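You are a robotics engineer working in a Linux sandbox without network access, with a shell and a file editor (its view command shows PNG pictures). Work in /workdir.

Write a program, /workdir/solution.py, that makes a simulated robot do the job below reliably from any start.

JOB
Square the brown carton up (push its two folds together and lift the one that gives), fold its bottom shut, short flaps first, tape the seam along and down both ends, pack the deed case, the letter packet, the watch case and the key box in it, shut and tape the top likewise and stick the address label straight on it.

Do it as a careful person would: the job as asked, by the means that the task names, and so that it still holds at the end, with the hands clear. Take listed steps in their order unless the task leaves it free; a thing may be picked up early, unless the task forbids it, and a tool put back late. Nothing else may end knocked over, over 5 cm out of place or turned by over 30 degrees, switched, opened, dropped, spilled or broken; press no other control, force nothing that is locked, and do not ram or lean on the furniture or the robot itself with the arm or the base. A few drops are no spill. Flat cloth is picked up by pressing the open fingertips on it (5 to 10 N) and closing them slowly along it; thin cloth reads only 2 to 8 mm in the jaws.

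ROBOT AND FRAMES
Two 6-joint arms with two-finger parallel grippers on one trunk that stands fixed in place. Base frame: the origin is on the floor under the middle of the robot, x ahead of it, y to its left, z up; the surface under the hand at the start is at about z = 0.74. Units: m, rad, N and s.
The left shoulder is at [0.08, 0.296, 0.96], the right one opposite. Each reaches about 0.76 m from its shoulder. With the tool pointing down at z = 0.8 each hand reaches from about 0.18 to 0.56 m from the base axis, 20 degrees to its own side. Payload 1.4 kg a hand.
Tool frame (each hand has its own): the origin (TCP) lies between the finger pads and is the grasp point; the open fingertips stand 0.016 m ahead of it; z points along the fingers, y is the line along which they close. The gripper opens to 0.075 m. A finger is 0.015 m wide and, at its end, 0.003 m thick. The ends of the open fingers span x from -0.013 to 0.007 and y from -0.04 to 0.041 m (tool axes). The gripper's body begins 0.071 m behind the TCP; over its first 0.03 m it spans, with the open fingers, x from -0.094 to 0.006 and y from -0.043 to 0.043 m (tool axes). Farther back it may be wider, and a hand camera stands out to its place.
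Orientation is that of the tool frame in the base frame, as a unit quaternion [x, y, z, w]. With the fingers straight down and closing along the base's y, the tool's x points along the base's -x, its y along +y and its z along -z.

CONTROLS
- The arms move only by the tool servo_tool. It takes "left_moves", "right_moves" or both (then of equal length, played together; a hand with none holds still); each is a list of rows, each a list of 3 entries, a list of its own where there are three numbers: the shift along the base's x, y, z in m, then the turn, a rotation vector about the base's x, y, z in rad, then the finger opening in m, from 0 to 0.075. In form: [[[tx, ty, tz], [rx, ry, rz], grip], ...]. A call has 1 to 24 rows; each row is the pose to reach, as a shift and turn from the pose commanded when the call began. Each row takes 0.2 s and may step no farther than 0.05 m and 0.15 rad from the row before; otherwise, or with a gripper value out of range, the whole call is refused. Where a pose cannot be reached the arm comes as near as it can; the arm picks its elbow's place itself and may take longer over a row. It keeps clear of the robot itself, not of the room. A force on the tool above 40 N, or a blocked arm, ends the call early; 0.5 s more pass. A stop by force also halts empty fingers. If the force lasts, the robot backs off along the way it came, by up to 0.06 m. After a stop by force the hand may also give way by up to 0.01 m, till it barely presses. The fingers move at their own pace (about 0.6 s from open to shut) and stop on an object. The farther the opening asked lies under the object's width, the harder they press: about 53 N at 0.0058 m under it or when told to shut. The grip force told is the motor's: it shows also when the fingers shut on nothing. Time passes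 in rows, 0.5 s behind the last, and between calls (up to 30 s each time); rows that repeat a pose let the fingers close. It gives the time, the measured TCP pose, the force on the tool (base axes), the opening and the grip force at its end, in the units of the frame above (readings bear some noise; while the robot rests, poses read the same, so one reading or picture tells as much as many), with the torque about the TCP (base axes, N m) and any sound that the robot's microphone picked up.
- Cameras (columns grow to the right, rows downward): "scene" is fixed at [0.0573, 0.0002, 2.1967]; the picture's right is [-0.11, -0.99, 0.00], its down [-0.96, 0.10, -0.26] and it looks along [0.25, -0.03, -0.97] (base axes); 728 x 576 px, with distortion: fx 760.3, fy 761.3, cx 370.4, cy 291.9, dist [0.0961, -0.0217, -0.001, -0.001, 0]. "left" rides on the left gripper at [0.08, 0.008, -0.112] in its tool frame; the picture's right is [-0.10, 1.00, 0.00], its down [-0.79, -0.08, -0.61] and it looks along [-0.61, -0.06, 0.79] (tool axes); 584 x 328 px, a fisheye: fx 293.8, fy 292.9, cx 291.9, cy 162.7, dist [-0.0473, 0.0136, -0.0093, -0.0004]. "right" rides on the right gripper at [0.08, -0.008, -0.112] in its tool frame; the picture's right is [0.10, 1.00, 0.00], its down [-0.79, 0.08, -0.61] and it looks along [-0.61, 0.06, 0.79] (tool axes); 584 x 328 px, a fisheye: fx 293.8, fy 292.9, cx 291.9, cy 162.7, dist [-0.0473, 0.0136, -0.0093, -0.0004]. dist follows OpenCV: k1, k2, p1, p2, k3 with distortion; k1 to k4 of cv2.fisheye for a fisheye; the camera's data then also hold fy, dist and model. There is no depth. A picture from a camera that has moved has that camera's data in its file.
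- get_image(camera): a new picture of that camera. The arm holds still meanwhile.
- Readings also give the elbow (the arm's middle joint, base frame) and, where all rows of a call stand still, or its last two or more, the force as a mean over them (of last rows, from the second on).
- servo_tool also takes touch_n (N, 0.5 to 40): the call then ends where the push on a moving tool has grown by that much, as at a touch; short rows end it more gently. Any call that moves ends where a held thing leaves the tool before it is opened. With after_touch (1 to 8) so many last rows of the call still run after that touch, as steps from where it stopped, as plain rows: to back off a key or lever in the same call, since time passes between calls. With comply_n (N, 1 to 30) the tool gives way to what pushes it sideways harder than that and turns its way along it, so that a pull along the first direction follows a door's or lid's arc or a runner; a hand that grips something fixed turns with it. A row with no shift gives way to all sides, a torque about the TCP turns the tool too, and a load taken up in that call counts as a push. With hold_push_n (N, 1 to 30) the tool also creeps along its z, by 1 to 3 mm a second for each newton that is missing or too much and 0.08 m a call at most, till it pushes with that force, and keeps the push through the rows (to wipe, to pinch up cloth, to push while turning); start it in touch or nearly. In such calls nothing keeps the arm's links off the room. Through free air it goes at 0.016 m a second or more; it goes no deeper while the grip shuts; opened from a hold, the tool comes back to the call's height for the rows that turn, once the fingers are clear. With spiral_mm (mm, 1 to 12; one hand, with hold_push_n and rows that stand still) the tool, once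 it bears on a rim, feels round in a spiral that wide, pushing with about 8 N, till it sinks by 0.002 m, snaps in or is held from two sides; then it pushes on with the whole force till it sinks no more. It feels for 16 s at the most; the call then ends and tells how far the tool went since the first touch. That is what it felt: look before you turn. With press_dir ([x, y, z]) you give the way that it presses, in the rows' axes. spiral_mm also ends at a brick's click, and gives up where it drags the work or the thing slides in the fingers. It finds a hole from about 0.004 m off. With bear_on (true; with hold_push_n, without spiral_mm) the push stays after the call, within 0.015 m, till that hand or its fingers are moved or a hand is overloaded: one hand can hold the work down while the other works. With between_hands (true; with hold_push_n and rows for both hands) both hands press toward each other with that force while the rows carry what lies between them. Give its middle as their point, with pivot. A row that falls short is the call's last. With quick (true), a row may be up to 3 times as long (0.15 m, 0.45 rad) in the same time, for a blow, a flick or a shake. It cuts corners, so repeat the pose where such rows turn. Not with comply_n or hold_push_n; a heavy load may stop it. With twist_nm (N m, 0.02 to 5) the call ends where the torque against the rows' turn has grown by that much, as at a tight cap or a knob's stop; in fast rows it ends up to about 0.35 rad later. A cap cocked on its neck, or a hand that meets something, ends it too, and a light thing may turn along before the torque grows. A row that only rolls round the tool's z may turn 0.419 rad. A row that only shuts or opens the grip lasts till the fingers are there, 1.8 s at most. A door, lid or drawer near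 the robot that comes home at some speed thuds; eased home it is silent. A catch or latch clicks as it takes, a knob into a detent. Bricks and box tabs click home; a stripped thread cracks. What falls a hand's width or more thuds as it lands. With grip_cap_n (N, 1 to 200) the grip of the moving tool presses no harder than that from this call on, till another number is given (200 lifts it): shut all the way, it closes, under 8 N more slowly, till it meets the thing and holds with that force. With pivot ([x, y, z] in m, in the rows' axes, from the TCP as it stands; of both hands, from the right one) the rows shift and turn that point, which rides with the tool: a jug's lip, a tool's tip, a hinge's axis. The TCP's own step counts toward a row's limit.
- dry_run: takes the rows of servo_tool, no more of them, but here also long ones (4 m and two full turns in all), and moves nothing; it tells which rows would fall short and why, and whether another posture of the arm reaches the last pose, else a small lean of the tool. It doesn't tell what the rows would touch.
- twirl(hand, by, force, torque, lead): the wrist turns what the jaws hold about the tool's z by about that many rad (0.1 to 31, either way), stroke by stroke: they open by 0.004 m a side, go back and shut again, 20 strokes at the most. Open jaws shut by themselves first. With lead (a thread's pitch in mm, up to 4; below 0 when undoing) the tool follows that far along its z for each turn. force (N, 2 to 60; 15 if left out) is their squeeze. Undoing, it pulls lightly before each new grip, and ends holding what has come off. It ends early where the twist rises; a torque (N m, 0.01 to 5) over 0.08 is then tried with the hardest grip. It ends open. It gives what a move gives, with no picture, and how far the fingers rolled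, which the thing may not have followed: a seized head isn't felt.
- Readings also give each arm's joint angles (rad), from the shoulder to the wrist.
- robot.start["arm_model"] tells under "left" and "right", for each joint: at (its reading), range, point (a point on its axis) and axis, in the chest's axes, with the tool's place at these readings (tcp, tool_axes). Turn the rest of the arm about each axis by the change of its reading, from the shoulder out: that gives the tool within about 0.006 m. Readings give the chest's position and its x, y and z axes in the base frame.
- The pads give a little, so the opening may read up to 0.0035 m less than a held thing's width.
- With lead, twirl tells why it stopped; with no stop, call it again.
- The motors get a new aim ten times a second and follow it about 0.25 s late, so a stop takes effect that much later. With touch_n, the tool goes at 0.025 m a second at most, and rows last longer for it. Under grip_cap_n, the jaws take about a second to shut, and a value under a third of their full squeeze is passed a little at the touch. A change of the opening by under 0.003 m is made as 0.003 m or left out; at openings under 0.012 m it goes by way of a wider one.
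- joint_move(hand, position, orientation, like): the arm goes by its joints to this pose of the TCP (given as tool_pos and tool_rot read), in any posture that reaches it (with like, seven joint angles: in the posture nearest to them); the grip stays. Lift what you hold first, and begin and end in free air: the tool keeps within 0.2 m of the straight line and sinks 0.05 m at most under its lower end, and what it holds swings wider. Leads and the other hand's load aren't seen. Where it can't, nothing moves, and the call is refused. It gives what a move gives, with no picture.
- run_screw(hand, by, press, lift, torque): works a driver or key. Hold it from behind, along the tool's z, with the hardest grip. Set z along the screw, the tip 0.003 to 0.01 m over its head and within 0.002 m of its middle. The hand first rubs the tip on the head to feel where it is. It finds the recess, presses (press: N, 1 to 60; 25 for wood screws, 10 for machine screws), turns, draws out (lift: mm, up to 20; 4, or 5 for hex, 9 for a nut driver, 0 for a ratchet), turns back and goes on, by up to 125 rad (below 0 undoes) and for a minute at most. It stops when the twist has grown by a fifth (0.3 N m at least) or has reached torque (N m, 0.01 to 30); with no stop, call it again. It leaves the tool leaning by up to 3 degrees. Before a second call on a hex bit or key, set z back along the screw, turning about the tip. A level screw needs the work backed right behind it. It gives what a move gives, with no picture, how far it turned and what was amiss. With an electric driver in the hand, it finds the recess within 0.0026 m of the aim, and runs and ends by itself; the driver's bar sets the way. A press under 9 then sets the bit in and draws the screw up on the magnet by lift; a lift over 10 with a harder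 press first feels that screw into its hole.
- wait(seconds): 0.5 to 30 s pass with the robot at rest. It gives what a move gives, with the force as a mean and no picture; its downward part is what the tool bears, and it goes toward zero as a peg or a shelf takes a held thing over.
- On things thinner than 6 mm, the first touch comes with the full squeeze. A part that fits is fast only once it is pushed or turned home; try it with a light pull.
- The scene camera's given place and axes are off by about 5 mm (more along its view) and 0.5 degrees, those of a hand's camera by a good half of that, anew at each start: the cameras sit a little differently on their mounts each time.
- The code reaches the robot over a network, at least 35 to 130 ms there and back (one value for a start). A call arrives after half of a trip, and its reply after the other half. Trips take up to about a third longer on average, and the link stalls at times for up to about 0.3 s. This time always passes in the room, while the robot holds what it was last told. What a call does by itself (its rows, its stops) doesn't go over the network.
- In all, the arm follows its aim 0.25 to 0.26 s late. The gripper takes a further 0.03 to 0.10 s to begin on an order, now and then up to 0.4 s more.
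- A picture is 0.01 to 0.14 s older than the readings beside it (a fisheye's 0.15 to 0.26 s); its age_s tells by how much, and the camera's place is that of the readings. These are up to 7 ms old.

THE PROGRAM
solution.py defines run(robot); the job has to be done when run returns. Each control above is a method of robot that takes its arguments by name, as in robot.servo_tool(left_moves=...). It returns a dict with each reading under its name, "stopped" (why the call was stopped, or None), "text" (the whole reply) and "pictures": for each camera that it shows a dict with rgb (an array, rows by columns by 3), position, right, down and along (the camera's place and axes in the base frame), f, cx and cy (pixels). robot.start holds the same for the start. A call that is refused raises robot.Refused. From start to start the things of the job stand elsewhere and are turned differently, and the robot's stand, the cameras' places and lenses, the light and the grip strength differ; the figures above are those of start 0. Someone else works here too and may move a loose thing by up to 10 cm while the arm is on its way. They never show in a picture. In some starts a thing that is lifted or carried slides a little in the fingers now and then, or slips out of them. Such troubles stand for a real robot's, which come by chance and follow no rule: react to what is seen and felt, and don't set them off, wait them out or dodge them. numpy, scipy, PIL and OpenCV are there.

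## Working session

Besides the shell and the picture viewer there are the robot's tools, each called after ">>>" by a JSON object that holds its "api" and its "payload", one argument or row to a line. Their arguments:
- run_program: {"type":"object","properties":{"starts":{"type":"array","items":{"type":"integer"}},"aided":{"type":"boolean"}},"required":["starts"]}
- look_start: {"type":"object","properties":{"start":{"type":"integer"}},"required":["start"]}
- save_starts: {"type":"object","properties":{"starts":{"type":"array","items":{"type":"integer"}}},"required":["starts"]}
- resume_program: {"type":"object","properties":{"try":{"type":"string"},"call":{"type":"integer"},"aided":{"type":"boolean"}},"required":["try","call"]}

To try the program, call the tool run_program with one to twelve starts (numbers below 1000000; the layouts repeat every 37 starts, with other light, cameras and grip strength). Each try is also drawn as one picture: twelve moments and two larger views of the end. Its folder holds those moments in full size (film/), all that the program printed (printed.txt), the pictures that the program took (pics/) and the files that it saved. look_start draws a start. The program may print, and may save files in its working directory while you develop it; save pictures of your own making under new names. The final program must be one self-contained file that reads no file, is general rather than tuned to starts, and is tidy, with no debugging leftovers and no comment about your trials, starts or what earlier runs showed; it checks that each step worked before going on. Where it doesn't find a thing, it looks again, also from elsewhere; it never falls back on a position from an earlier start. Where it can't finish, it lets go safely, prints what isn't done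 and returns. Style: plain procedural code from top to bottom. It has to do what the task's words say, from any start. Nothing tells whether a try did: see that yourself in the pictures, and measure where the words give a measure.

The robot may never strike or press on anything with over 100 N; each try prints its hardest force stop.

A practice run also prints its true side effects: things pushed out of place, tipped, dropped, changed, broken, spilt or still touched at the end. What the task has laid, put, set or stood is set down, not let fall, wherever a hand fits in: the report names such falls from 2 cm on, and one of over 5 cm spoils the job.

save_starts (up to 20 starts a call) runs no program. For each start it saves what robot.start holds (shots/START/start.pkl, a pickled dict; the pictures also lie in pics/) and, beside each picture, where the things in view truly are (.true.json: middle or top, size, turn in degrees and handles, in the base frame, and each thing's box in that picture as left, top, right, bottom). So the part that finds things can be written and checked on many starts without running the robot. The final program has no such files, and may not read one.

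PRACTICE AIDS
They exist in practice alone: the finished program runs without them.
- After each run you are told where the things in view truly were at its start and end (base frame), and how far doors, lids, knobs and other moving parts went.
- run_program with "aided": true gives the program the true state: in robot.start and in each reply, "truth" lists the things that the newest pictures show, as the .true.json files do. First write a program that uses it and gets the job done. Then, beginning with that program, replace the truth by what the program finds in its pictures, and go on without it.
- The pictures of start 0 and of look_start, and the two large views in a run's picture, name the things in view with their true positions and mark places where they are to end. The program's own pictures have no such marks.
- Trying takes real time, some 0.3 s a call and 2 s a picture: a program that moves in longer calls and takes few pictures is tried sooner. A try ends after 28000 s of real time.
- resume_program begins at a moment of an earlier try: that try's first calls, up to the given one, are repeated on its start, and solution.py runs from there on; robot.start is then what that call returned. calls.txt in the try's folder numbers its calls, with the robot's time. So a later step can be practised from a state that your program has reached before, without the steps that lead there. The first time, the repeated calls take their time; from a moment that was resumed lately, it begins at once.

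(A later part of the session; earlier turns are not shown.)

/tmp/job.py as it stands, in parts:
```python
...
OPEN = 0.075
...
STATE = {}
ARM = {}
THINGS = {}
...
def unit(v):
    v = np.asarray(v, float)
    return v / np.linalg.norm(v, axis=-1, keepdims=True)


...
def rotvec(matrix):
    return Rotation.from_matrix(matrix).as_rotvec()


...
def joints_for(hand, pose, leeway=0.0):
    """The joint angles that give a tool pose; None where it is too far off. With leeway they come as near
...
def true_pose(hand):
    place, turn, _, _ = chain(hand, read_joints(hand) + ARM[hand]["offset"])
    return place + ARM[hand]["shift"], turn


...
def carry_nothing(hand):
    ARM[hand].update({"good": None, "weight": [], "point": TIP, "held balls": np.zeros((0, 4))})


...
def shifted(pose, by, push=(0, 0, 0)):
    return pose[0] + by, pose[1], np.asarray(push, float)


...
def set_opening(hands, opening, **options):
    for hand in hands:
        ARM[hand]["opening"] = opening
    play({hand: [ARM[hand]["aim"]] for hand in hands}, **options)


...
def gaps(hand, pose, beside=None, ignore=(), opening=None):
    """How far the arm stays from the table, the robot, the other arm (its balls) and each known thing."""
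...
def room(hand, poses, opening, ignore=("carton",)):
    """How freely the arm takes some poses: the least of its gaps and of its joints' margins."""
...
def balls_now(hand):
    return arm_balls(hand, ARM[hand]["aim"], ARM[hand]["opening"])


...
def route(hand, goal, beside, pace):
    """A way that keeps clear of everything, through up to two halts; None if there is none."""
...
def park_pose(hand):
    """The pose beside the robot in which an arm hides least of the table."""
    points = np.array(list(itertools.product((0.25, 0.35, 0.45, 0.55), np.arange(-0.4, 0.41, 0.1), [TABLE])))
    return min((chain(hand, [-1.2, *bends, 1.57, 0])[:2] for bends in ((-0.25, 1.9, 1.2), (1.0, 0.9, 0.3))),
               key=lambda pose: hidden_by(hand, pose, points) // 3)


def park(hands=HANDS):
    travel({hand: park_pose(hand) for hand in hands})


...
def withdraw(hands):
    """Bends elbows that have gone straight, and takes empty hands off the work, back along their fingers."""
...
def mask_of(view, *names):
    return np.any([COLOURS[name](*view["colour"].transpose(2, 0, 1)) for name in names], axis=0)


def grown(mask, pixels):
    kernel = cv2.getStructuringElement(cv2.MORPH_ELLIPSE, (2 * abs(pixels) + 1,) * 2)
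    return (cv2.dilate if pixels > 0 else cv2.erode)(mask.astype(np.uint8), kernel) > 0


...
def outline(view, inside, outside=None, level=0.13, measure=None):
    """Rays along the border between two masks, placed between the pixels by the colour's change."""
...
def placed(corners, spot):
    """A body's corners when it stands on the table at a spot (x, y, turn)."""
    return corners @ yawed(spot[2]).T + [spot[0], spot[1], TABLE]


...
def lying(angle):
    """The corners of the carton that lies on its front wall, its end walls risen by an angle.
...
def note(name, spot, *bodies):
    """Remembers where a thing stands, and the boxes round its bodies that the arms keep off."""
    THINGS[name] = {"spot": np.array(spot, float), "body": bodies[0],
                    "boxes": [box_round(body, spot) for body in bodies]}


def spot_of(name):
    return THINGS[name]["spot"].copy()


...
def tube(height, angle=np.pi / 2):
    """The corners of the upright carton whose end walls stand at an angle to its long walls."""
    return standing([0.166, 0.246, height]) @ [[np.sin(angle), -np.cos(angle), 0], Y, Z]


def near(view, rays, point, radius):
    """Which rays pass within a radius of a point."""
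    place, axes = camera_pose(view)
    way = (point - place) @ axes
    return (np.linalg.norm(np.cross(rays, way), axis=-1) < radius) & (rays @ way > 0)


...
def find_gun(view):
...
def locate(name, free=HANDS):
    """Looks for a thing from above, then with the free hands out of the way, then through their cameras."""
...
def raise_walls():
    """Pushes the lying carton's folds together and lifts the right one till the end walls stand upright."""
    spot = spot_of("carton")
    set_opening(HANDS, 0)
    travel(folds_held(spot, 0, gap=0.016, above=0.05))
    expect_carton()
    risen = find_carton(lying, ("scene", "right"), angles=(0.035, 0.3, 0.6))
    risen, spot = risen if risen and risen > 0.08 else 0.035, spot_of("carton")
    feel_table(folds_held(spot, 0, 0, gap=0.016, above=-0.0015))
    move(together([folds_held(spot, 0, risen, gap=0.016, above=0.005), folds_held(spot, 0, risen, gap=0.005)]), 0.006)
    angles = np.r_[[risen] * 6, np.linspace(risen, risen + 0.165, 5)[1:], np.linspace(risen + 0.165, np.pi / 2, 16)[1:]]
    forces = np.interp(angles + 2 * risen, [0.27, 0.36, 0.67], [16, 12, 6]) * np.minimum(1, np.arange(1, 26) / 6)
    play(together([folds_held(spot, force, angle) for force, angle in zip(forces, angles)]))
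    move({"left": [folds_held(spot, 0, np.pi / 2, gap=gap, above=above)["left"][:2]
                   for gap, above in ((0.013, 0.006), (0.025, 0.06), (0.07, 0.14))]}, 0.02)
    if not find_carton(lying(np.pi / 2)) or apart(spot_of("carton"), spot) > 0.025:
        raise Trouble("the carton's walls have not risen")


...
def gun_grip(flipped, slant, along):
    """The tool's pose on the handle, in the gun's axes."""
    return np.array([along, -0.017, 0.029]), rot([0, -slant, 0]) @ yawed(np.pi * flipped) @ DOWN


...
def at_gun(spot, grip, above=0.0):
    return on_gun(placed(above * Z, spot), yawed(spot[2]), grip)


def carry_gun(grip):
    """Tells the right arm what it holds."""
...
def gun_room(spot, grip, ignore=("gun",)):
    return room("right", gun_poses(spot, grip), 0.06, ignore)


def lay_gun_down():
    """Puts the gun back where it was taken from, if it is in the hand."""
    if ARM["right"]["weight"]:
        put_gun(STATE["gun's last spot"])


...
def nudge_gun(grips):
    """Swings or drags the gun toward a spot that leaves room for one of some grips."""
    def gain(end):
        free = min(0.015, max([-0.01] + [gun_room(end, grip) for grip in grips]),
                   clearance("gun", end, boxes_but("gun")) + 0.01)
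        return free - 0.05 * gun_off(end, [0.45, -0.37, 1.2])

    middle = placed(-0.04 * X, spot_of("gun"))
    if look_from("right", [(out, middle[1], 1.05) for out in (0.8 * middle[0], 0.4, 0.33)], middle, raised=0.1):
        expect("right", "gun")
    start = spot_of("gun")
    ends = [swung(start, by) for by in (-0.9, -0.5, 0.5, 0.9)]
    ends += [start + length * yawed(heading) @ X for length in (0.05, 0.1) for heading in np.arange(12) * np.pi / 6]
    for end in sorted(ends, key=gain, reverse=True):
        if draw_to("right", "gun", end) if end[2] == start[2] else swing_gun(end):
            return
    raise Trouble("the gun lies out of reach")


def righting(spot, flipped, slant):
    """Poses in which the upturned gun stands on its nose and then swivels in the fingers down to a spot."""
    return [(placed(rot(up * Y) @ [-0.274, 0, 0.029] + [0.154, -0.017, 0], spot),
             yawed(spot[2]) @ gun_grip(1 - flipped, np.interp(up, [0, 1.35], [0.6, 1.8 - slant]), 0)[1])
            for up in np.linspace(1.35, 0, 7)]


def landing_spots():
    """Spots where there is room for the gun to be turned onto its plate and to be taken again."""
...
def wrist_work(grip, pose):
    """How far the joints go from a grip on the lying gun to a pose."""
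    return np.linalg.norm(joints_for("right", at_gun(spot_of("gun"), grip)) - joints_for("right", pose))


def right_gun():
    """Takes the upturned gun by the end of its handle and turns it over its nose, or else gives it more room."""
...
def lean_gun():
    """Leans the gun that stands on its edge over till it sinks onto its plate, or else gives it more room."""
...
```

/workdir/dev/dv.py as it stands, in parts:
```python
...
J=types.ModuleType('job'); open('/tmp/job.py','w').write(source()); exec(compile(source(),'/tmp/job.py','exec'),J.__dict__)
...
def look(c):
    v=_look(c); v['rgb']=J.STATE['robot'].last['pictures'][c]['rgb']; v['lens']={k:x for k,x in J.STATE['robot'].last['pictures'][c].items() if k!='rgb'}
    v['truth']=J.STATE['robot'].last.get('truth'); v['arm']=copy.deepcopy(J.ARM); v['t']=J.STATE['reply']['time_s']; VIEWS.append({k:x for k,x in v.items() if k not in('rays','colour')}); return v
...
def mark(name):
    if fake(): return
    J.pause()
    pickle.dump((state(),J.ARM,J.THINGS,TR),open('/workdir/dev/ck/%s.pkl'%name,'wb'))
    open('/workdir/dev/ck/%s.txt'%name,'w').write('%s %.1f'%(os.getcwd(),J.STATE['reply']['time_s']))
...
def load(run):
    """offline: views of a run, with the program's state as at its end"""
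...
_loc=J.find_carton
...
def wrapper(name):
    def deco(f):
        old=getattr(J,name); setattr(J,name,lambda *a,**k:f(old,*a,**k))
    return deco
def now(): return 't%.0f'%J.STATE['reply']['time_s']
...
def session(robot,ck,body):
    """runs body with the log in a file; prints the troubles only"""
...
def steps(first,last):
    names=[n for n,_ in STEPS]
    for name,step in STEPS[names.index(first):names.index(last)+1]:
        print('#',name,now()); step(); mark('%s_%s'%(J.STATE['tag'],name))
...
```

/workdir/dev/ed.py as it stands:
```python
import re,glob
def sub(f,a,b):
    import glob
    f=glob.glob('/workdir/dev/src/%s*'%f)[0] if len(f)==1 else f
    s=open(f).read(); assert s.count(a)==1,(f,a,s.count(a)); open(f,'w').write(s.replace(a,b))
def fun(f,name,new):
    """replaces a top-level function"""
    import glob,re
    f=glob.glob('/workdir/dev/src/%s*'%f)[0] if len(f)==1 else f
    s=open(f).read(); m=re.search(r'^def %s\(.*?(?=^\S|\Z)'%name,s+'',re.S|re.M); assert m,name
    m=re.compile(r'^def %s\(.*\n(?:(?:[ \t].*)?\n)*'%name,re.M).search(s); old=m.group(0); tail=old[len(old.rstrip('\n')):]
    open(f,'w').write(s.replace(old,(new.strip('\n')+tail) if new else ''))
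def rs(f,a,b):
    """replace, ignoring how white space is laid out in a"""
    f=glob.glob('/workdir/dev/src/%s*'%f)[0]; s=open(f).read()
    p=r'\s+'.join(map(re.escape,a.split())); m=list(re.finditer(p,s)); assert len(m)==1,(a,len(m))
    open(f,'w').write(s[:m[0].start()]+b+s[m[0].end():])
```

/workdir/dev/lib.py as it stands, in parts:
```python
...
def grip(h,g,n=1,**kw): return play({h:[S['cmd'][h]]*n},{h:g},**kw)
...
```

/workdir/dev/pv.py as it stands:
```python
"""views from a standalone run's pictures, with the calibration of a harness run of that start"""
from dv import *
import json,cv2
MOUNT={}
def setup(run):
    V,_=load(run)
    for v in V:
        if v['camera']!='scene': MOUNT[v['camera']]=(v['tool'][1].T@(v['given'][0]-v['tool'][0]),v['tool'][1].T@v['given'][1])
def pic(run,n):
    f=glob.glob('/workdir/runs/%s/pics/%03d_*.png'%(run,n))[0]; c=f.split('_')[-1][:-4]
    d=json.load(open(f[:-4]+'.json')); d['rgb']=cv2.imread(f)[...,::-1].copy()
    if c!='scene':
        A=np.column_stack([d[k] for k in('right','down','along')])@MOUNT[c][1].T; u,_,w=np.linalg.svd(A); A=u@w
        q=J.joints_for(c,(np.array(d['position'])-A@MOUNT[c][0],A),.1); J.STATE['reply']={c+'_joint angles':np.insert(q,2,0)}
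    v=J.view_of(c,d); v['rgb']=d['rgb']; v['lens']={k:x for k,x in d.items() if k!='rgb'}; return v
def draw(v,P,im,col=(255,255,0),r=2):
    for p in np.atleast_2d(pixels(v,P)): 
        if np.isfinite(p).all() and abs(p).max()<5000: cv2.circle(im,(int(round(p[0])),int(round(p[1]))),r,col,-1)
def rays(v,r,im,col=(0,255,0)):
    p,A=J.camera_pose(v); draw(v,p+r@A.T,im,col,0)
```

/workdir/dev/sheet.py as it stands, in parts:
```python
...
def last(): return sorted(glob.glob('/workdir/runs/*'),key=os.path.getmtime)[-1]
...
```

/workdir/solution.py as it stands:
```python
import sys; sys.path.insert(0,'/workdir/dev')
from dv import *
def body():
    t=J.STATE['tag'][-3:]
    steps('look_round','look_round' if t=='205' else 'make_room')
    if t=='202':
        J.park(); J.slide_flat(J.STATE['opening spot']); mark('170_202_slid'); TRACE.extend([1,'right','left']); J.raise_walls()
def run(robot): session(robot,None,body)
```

```bash
cd /workdir && cat > /tmp/a.py <<'E'
import sys; sys.path.insert(0,'/workdir/dev')
from pv import *
import dv
V,_=load('170_start202'); ims=[]
W=[v for v in V if 168<v['t']<171]; print([(v['camera'],v['t']) for v in W])
W=W[-2:]; J.ARM.update(W[0]['arm'])
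J.note('carton',[.413,-.089,0],J.FLAT); J.STATE['reply']={}
print(dv._loc(J.lying,(),views=W,angles=(.035,.3,.6)),J.spot_of('carton'),J.STATE['fit'])
for v in W:
    z=2; im=v['rgb'].copy(); card=J.grown(J.grown(J.mask_of(v,'card'),-2),2)&J.near(v,v['rays'],J.placed(J.lying(np.pi/2).mean(0),[.413,-.089,0]),.29)
    rays(v,J.outline(v,card,level=.2),im); draw(v,J.placed(J.FLAT,[.411,-.091,0]),im,(255,0,0),1); draw(v,J.placed(J.THINGS['carton']['body'],J.spot_of('carton')),im,r=1)
    ims.append(cv2.resize(im[40:368,150:600] if v['camera']=='scene' else im[:,100:550],None,fx=1.7,fy=1.7))
cv2.imwrite('/workdir/v/a.png',np.hstack(ims)[...,::-1])
E
python3 /tmp/a.py
```

```text
[('right', 169.0), ('left', 169.0), ('scene', 169.0), ('scene', 169.0), ('scene', 169.0), ('right', 169.0)]
0.028618871701658912 [ 0.407 -0.112  0.023] (np.float64(0.77491961414791), array([0.001, 0.002, 0.008, 0.006]), [287, 335])
```

View /workdir/v/a.png

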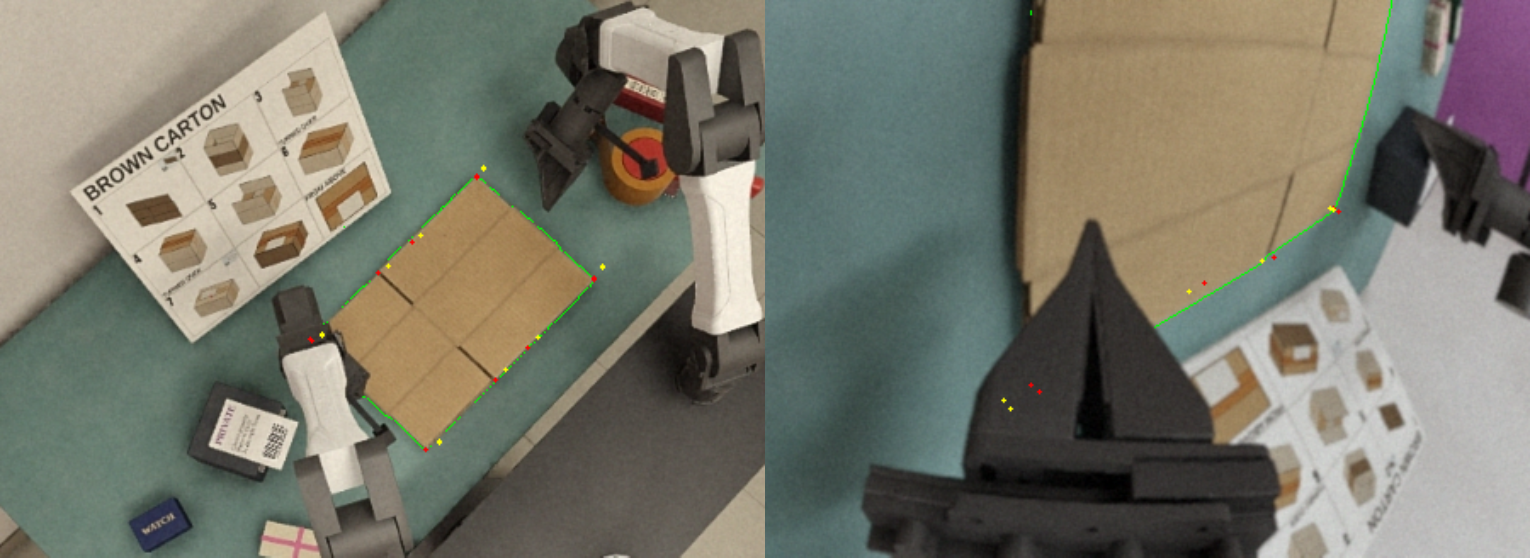

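```bash
cd /workdir && python3 - <<'E'
import glob,re,numpy as np
out=[]
for f in sorted(glob.glob('runs/1[4-7]*/log.txt')):
    L=[l for l in open(f) if not l.startswith('   >')]
    for i,l in enumerate(L):
        if l.startswith('  felt') and i>2 and 'lying' in L[i-3]:
            g=lambda s:np.array(re.search(r'\[([^\]]*)\]',s)[1].split(),float)
            try: out.append(np.r_[(g(L[i-1])-g(L[i-3]))*1000,(g(L[i-2])-g(L[i-3]))*1000,float(l.split()[2]),float(l.split()[4]),float(L[i-1].split()[2].replace('None','-9'))])
            except Exception as e: pass
o=np.array(out); np.set_printoptions(suppress=True,precision=1); print(len(o)); print(np.percentile(o,[0,2,10,50,90,98,100],axis=0))
E
sed -n '560,600p' runs/169_start205/calls.txt | awk '{printf "%s %s %s; ",$1,$2,$4}'; python3 dev/at.py 169_start205 965 1030 4 0.5
```

```text
53
[[ -6.  -23.  -12.   -3.   -3.  -10.   -4.9  -3.1   0. ]
 [ -3.   -8.   -8.   -2.   -3.   -9.   -4.7  -2.9   1. ]
 [ -1.8  -5.6  -4.   -1.   -1.   -5.   -4.2  -2.    1. ]
 [  0.    0.    1.    0.    0.    0.   -2.5  -0.7   2. ]
 [  1.    2.    9.8   0.    1.    3.   -1.3   1.2   3. ]
 [  1.    3.   14.9   1.    2.    7.   -0.6   2.5   4. ]
 [  3.    4.   22.    1.    2.    8.    4.3   2.8   5. ]]
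560 939.1 wait; 561 939.2 get_image; 562 939.6 get_image; 563 942.0 wait; 564 943.3 servo_tool; 565 944.3 servo_tool; 566 947.9 servo_tool; 567 948.0 get_image; 568 952.5 servo_tool; 569 953.5 wait; 570 953.6 get_image; 571 954.6 wait; 572 954.7 get_image; 573 956.0 servo_tool; 574 958.1 servo_tool; 575 963.1 servo_tool; 576 966.1 servo_tool; 577 966.2 get_image; 578 968.4 servo_tool; 579 971.2 servo_tool; 580 972.3 wait; 581 972.3 get_image; 582 975.0 servo_tool; 583 976.1 servo_tool; 584 977.3 servo_tool; 585 980.8 servo_tool; 586 984.0 servo_tool; 587 985.3 servo_tool; 588 989.8 servo_tool; 589 993.5 servo_tool; 590 995.6 wait; 591 996.9 servo_tool; 592 998.9 servo_tool; 593 1002.2 servo_tool; 594 1003.0 joint_move; 595 1003.1 get_image; 596 1004.2 servo_tool; 597 1004.2 get_image; 598 1007.5 servo_tool; 599 1008.6 wait; 600 1008.6 get_image; 154 154
611_scene 966 | 615_right 972 | 629_scene 1003 | 631_scene 1004 | 634_right 1009 | 637_right 1011 | 640_right 1014 | 643_right 1018 | 646_right 1021 | 651_scene 1030 | 
```

View /workdir/v/a.png

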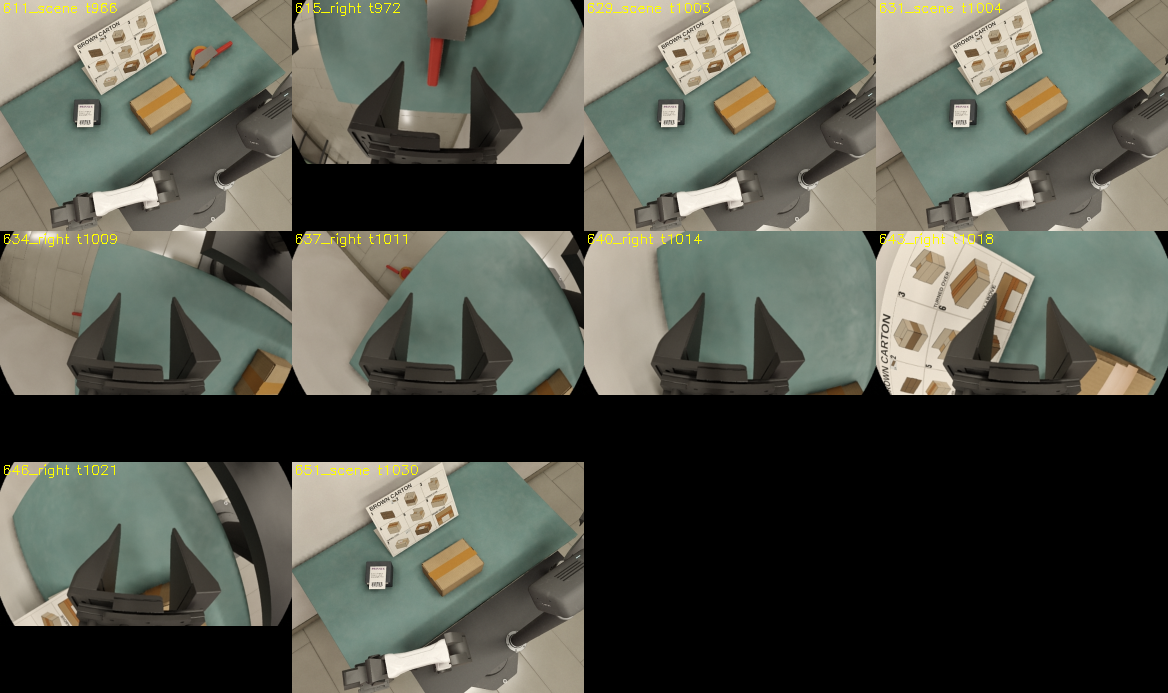

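```bash
cd /workdir && python3 - <<'E'
import sys; sys.path.insert(0,'dev')
from ed import *
sub('e','''    risen, spot = risen if risen and risen > 0.08 else 0.035, spot_of("carton")
''','''    risen, spot = (risen, spot_of("carton")) if risen and risen > 0.11 else (0.035, spot)
    note("carton", spot, lying(risen))
''')
sub('g','''    middle = placed(-0.04 * X, spot_of("gun"))
''','''    middle = placed(-0.04 * X, spot_of("gun"))
    set_opening(["right"], OPEN)
''')
E
cat > /tmp/a.py <<'E'
import sys; sys.path.insert(0,'/workdir/dev')
from pv import *
import dv
setup('170_start205'); J.STATE["gun's lie"]='upturned'; J.STATE['missed skews']=[]
for n in J.GOODS: J.THINGS.pop(n)
J.note('carton',[.405,0,0],J.tube(J.BOTH_ENDS_SHUT))
for a,b in ((533,537),(611,615)):
  for k in (a,b):
    v=pic('169_start205',k); print(J.find_gun(v),J.spot_of('gun'),J.STATE["gun's lie"],J.STATE['fit'])
  holds = [(1, 0.4), (1, 0), (0, 0.7)]
  free = [hold for hold in holds if J.gun_room(J.spot_of("gun"), J.gun_grip(*hold, -0.12)) > 0.005]
  choices = [(J.gun_grip(*hold, -0.12), J.righting(end, *hold), end,hold) for hold in free for end in J.landing_spots()]
  choices = [choice for choice in choices if J.room("right", choice[1], 0.06, ["gun"]) > 0.01]
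  choices.sort(key=lambda choice: J.wrist_work(choice[0], choice[1][0]))
  for g,p,e,h in choices[:6]: print(h,e,round(J.wrist_work(g,p[0]),2))
  g,P_,e,h=choices[0]; s=J.spot_of('gun'); print('take',J.joints_for(R,J.at_gun(s,g)))
  for p in P_: print(p[0],p[1][:,2],J.joints_for(R,p),J.gaps(R,p,None,['gun'],.02))
  J.carry_gun(g); J.ARM[R]['aim']=J.at_gun(s,g,.06); t=J.THINGS.pop('gun'); J.ARM[L]['aim']=J.park_pose(L); J.ARM[R]['opening']=0
  J.STATE['robot']=None
  r=J.route(R,J.shifted(P_[0],.03*Z),J.balls_now(L),.7); print(np.array([p[0]+p[1]@J.ARM[R]['weight'][0][0] for p in r])[::4].T); J.carry_nothing(R)
print(J.STATE['table edges'])
E
python3 /tmp/a.py; ls dev/*.py | tr '\n' ' '; grep -l "upturned" runs/1[45]*/solution.py
```

```text
True [ 0.319 -0.375  1.466] upturned 0.7830882352941176
True [ 0.315 -0.378  1.452] upturned 0.7773972602739726
(1, 0.4) [ 0.55 -0.5  -0.  ] 1.6
(1, 0.4) [ 0.55 -0.5  -0.4 ] 1.61
(1, 0.4) [ 0.55 -0.45 -0.  ] 1.65
(1, 0.4) [ 0.55 -0.5   0.4 ] 1.67
(1, 0.4) [ 0.5 -0.5 -0. ] 1.68
(1, 0.4) [ 0.55 -0.45 -0.4 ] 1.69
take [-0.891  0.839  1.662  0.928  1.288  0.758]
[ 0.672 -0.517  1.014] [ 0.985 -0.    -0.17 ] [-0.444  0.691  1.377 -0.309  1.133 -0.081] [0.181 0.069 0.277 0.289 0.71  0.731]
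[ 0.612 -0.517  1.   ] [ 0.954 -0.    -0.299] [-0.49   0.514  1.593 -0.194  1.105 -0.159] [0.185 0.075 0.297 0.297 0.716 0.736]
[ 0.556 -0.517  0.973] [ 0.906 -0.    -0.424] [-0.537  0.396  1.76  -0.087  1.089 -0.247] [0.177 0.079 0.314 0.302 0.72  0.74 ]
[ 0.508 -0.517  0.934] [ 0.841 -0.    -0.54 ] [-0.579  0.339  1.893 -0.007  1.092 -0.339] [0.158 0.08  0.324 0.305 0.722 0.742]
[ 0.47  -0.517  0.885] [ 0.762 -0.    -0.647] [-0.608  0.352  1.992  0.03   1.12  -0.424] [0.129 0.08  0.327 0.306 0.723 0.743]
[ 0.443 -0.517  0.829] [ 0.669 -0.    -0.743] [-0.619  0.441  2.04   0.027  1.172 -0.487] [0.078 0.078 0.321 0.304 0.723 0.743]
[ 0.43  -0.517  0.769] [ 0.565 -0.    -0.825] [-0.607  0.602  2.015  0.013  1.243 -0.521] [0.016 0.072 0.312 0.3   0.714 0.741]
[[ 0.364  0.402  0.447  0.498  0.549  0.603  0.675]
 [-0.367 -0.394 -0.421 -0.443 -0.457 -0.468 -0.49 ]
 [ 0.824  0.831  0.854  0.896  0.959  1.005  0.939]]
True [ 0.464 -0.372  1.568] upturned 0.6698113207547169
True [ 0.462 -0.377  1.561] upturned 0.7663551401869159
(1, 0) [ 0.55 -0.5  -0.  ] 2.37
(1, 0) [ 0.55 -0.5  -0.4 ] 2.4
(1, 0) [ 0.55 -0.45 -0.  ] 2.44
(1, 0) [ 0.55 -0.5   0.4 ] 2.45
(1, 0) [ 0.55 -0.45 -0.4 ] 2.49
(1, 0) [ 0.55 -0.45  0.4 ] 2.49
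take [-0.525  1.024  1.143  0.975  1.571  1.056]
[ 0.672 -0.517  1.014] [ 0.974 -0.     0.227] [-0.458  0.808  1.601 -1.093  1.126  0.112] [0.133 0.064 0.277 0.285 0.707 0.729]
[ 0.612 -0.517  1.   ] [ 1.    -0.     0.029] [-0.514  0.568  1.861 -0.892  1.057  0.016] [0.141 0.074 0.298 0.296 0.716 0.737]
[ 0.556 -0.517  0.973] [ 0.985 -0.    -0.17 ] [-0.568  0.403  2.014 -0.645  1.012 -0.108] [0.14  0.079 0.315 0.303 0.721 0.741]
[ 0.508 -0.517  0.934] [ 0.932 -0.    -0.362] [-0.612  0.322  2.095 -0.402  1.006 -0.249] [0.129 0.081 0.325 0.307 0.723 0.744]
[ 0.47  -0.517  0.885] [ 0.841 -0.    -0.54 ] [-0.636  0.33   2.124 -0.21   1.047 -0.38 ] [0.11  0.08  0.327 0.308 0.724 0.745]
[ 0.443 -0.517  0.829] [ 0.717 -0.    -0.697] [-0.635  0.427  2.105 -0.083  1.131 -0.474] [0.078 0.078 0.321 0.305 0.724 0.744]
[ 0.43  -0.517  0.769] [ 0.565 -0.    -0.825] [-0.607  0.602  2.015  0.013  1.243 -0.521] [0.016 0.072 0.312 0.3   0.714 0.741]
[[ 0.513  0.563  0.612  0.657  0.695  0.702  0.708]
 [-0.362 -0.388 -0.414 -0.439 -0.462 -0.474 -0.489]
 [ 0.826  0.837  0.863  0.902  0.956  0.925  0.908]]
[[ 0.185 -0.643]
 [ 0.877  0.641]]
dev/aim.py dev/armgap.py dev/at.py dev/body.py dev/calall.py dev/calfit.py dev/calglob.py dev/calglob2.py dev/calset.py dev/caltry.py dev/cam.py dev/ck.py dev/dv.py dev/ed.py dev/endck.py dev/fake.py dev/gmap.py dev/goodall.py dev/gunall.py dev/gunfit.py dev/gunik.py dev/gunmc.py dev/gunpath.py dev/gunpic.py dev/kin.py dev/laball.py dev/labfit.py dev/layouts.py dev/lib.py dev/margins.py dev/orient.py dev/pic.py dev/plan.py dev/plans.py dev/pv.py dev/reach.py dev/seq_clamp.py dev/sheet.py dev/show.py dev/t1.py dev/t2.py dev/t3.py dev/t4.py dev/t5.py dev/t6.py dev/tr_strip.py dev/tr_tip.py dev/vs.py dev/ways.py dev/whole.py dev/world.py dev/wrapl.py runs/149_start145/solution.py
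runs/149_start146/solution.py
runs/149_start161/solution.py
runs/149_start166/solution.py
runs/149_start169/solution.py
runs/149_start170/solution.py
```

```bash
cd /workdir && cat > /tmp/flip.py <<'E'
import sys; sys.path.insert(0,'/workdir/dev')
from dv import *
def gun_truth(tag):
    out=None
    for c in ('scene',R):
        J.look(c); out={t['name']:t for t in J.STATE['robot'].last.get('truth') or []}.get('red tape gun') or out
    p,A=J.true_pose(R); a=J.ARM[R]['aim']
    s=''
    if out: c,h=np.array(out['centre']),np.array(out['handles'][0]); d=J.unit(c-h); s='dir %s grip-off %s tilt %s'%(d,((c-p)*1000).round(),out['tilt'])
    print('  ',tag,now(),'err',((p-a[0])*1000).round(),deg(J.rotvec(A@a[1].T)).round(),'w',J.STATE['reply']['right_gripper_width'],J.STATE['reply']['right_force'],s)
@wrapper('move')
def _(f,ways,*a,**k):
    if k.get('grip_cap_n')!=15: return f(ways,*a,**k)
    gun_truth('top'); w=ways[R]
    for part in (w[:2],w[2:4],w[4:]):
        try: f({R:part},*a,**k)
        finally: gun_truth('sw')
E
cat /tmp/flip.py > solution.py; cat >> solution.py <<'E'
HOLD=[None]
@wrapper('wrist_work')
def _(f,grip,pose): return f(grip,pose)+3*np.abs(grip[1]-J.gun_grip(*HOLD[0],0)[1]).max()*10
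@wrapper('leave_gun')
def _(f,s,a): print('  end',s); f(s,a)
def body():
    steps('look_round','square_up'); J.withdraw(J.HANDS); J.park(); mark('171_%s_free'%J.STATE['tag'][-3:])
    for hold in [(1,0),(1,0),(1,.4),(1,.4),(1,0),(1,0)]:
        HOLD[0]=hold; J.park(); J.locate('gun'); print('FLIP',hold,J.STATE["gun's lie"])
        try: J.right_gun() if J.STATE["gun's lie"] in('flat','upturned') else J.lean_gun()
        except J.Trouble as e: print('  !!',e); J.withdraw([R]); gun_truth('after'); J.lay_gun_down()
def run(robot): session(robot,None,body)
E
```

```text
(no output)
```

>>> {"api": "run_program", "payload": {
  "starts": [202,205],
  "aided": true
}}

```text
start 202: the program ran to its end; ended at 527 s after 357 calls; force stops 0; side effects: none; picture: runs/171_start202/film.png
truly, at the start (base frame, m): brown carton middle [0.345, 0.022, 0.742], turned -93.0 degrees; deed case middle [0.441, -0.557, 0.758], turned -26.0 degrees; brown carton inside top [0.301, 0.025, 0.823], turned -93.0 degrees; letter packet middle [0.287, 0.225, 0.752], turned -148.0 degrees; watch case middle [0.488, 0.397, 0.756], turned -105.0 degrees; key box middle [0.276, 0.371, 0.753], turned 29.0 degrees; address label middle [0.475, 0.202, 0.815], turned -64.0 degrees; label feeder middle [0.498, 0.214, 0.777], turned -64.0 degrees; brown carton left wall middle [0.347, 0.062, 0.748], turned to 2.0 degrees (shut 90.0, open 0.0); brown carton left bottom flap middle [0.26, 0.067, 0.748], turned to 0.0 degrees (shut 90.0, open 0.0); brown carton back bottom flap middle [0.246, -0.133, 0.751], turned to 0.0 degrees (shut 90.0, open 0.0); brown carton left top flap middle [0.435, 0.058, 0.748], turned to 0.0 degrees (shut 90.0, open 0.0); brown carton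 back wall middle [0.337, -0.137, 0.751], turned to 178.0 degrees (shut 90.0, open 0.0); brown carton front bottom flap middle [0.254, 0.027, 0.742], turned to 0.0 degrees (shut 90.0, open 0.0); brown carton front top flap middle [0.436, 0.017, 0.742], turned to 0.0 degrees (shut 90.0, open 0.0); brown carton back top flap middle [0.428, -0.142, 0.751], turned to 0.0 degrees (shut 90.0, open 0.0)
truly, at the end (base frame, m): brown carton middle [0.26, -0.038, 0.871], turned -64.0 degrees; deed case middle [0.412, -0.667, 0.758], turned 16.0 degrees; brown carton inside top [0.333, -0.002, 0.916], turned -64.0 degrees; letter packet middle [0.316, 0.272, 0.752], turned -149.0 degrees; watch case middle [0.488, 0.397, 0.756], turned -105.0 degrees; key box middle [0.276, 0.371, 0.753], turned 29.0 degrees; address label middle [0.475, 0.202, 0.815], turned -64.0 degrees; red tape gun middle [0.516, -0.443, 0.767], turned -92.0 degrees; brown carton right wall middle [0.394, -0.15, 0.871], turned to 61.5 degrees (shut 90.0, open 0.0); brown carton right top flap middle [0.394, -0.15, 0.784], turned to 0.1 degrees (shut 90.0, open 0.0); brown carton right bottom flap middle [0.394, -0.149, 0.959], turned to 0.4 degrees (shut 90.0, open 0.0); brown carton back wall middle [0.423, -0.042, 0.871], turned to 118.5 degrees (shut 90.0, open 0.0); brown carton back top flap middle [0.422, -0.043, 0.78], turned to 0.7 degrees (shut 90.0, open 0.0); brown carton back bottom flap middle [0.422, -0.043, 0.963], turned to 0.8 degrees (shut 90.0, open 0.0); leaflet middle [0.745, -0.053, 0.873], turned -96.0 degrees; brown carton front top flap middle [0.26, -0.037, 0.78], turned to 1.3 degrees (shut 90.0, open 0.0)
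truly, parts that move: brown carton left wall turns from 90 (shut) to 0 (open) degrees: 2 at the start, 2 to 92.7 on the way, 61.5 at the end; brown carton left bottom flap turns from 90 (shut) to 0 (open) degrees: 0 at the start, -1.2 to 1.7 on the way, -1.2 at the end; brown carton back bottom flap turns from 90 (shut) to 0 (open) degrees: 0 at the start, -3 to 4.7 on the way, 0.8 at the end; brown carton left top flap turns from 90 (shut) to 0 (open) degrees: 0 at the start, -0.9 to 0 on the way, -0.9 at the end; brown carton back wall turns from 90 (shut) to 0 (open) degrees: 178 at the start, 87.3 to 178 on the way, 118.5 at the end; brown carton front bottom flap turns from 90 (shut) to 0 (open) degrees: 0 at the start, 0 to 0.1 on the way, 0.1 at the end; brown carton front top flap turns from 90 (shut) to 0 (open) degrees: 0 at the start, 0 to 3 on the way, 1.3 at the end; brown carton back top flap turns from 90 (shut) to 0 (open) degrees: 0 at the start, 0 to 0.7 on the way, 0.7 at the end
  !! t162 <lambda> the deed case has been moved put_aside:2091 take_good:1959 expect:1003
  !! t179 <lambda> the deed case has been moved put_aside:2091 take_good:1959 expect:1003
  !! a thing has slipped out of the right hand
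  !! a thing has slipped out of the right hand
  !! a thing has slipped out of the right hand
# END t527

start 205: the program ran to its end; ended at 465 s after 345 calls; force stops 0; side effects: none; picture: runs/171_start205/film.png
truly, at the start (base frame, m): brown carton middle [0.38, 0.051, 0.742], turned -73.0 degrees; deed case middle [0.393, -0.473, 0.758], turned 140.0 degrees; brown carton inside top [0.337, 0.039, 0.823], turned -73.0 degrees; letter packet middle [0.306, 0.37, 0.752], turned 0.0 degrees; watch case middle [0.467, 0.493, 0.756], turned 173.0 degrees; key box middle [0.289, 0.282, 0.753], turned -2.0 degrees; address label middle [0.566, 0.326, 0.815], turned -125.0 degrees; brown carton front bottom flap middle [0.292, 0.025, 0.742], turned to 0.0 degrees (shut 90.0, open 0.0); brown carton left bottom flap middle [0.285, 0.065, 0.748], turned to 0.0 degrees (shut 90.0, open 0.0); brown carton left wall middle [0.369, 0.09, 0.748], turned to 2.0 degrees (shut 90.0, open 0.0); brown carton back bottom flap middle [0.338, -0.128, 0.751], turned to 0.0 degrees (shut 90.0, open 0.0); brown carton back wall middle [0.426, -0.102, 0.751], turned to 178.0 degrees (shut 90.0, open 0.0); brown carton left top flap middle [0.452, 0.115, 0.748], turned to 0.0 degrees (shut 90.0, open 0.0); brown carton front top flap middle [0.468, 0.077, 0.742], turned to 0.0 degrees (shut 90.0, open 0.0); brown carton back top flap middle [0.513, -0.076, 0.751], turned to 0.0 degrees (shut 90.0, open 0.0); label feeder middle [0.588, 0.311, 0.777], turned -125.0 degrees
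truly, at the end (base frame, m): brown carton middle [0.267, -0.015, 0.871], turned -62.0 degrees; deed case middle [0.469, -0.569, 0.758], turned 139.0 degrees; brown carton inside top [0.339, 0.023, 0.916], turned -62.0 degrees; letter packet middle [0.306, 0.37, 0.752], turned 0.0 degrees; watch case middle [0.467, 0.493, 0.756], turned 173.0 degrees; key box middle [0.289, 0.282, 0.753], turned -2.0 degrees; address label middle [0.566, 0.326, 0.815], turned -125.0 degrees; red tape gun middle [0.589, -0.387, 0.769], turned 99.0 degrees; brown carton right bottom flap middle [0.405, -0.119, 0.959], turned to 0.5 degrees (shut 90.0, open 0.0); brown carton right wall middle [0.405, -0.119, 0.871], turned to 64.0 degrees (shut 90.0, open 0.0); brown carton right top flap middle [0.405, -0.119, 0.784], turned to 0.0 degrees (shut 90.0, open 0.0); brown carton back bottom flap middle [0.431, -0.007, 0.963], turned to -1.4 degrees (shut 90.0, open 0.0); brown carton back wall middle [0.43, -0.008, 0.871], turned to 116.0 degrees (shut 90.0, open 0.0); brown carton front bottom flap middle [0.267, -0.015, 0.963], turned to 0.3 degrees (shut 90.0, open 0.0); brown carton back top flap middle [0.43, -0.008, 0.78], turned to -0.2 degrees (shut 90.0, open 0.0); brown carton left bottom flap middle [0.292, 0.097, 0.959], turned to -0.9 degrees (shut 90.0, open 0.0)
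truly, parts that move: brown carton front bottom flap turns from 90 (shut) to 0 (open) degrees: 0 at the start, 0 to 0.3 on the way, 0.3 at the end; brown carton left bottom flap turns from 90 (shut) to 0 (open) degrees: 0 at the start, -0.9 to 1 on the way, -0.9 at the end; brown carton left wall turns from 90 (shut) to 0 (open) degrees: 2 at the start, 2 to 92.2 on the way, 64 at the end; brown carton back bottom flap turns from 90 (shut) to 0 (open) degrees: 0 at the start, -2.6 to 1.1 on the way, -1.4 at the end; brown carton back wall turns from 90 (shut) to 0 (open) degrees: 178 at the start, 87.8 to 178 on the way, 116 at the end; brown carton left top flap turns from 90 (shut) to 0 (open) degrees: 0 at the start, -0.9 to 0 on the way, -0.9 at the end; brown carton front top flap turns from 90 (shut) to 0 (open) degrees: 0 at the start, 0 to 1.2 on the way, 1.2 at the end; brown carton back top flap turns from 90 (shut) to 0 (open) degrees: 0 at the start, -0.2 to 0 on the way, -0.2 at the end
  !! a thing has slipped out of the right hand
  !! a thing has slipped out of the right hand
  !! a thing has slipped out of the right hand
  !! a thing has slipped out of the right hand
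  !! stopped in row 11 (right hand): the arm was blocked; the commanded pose is now the measured one
# END t464
```

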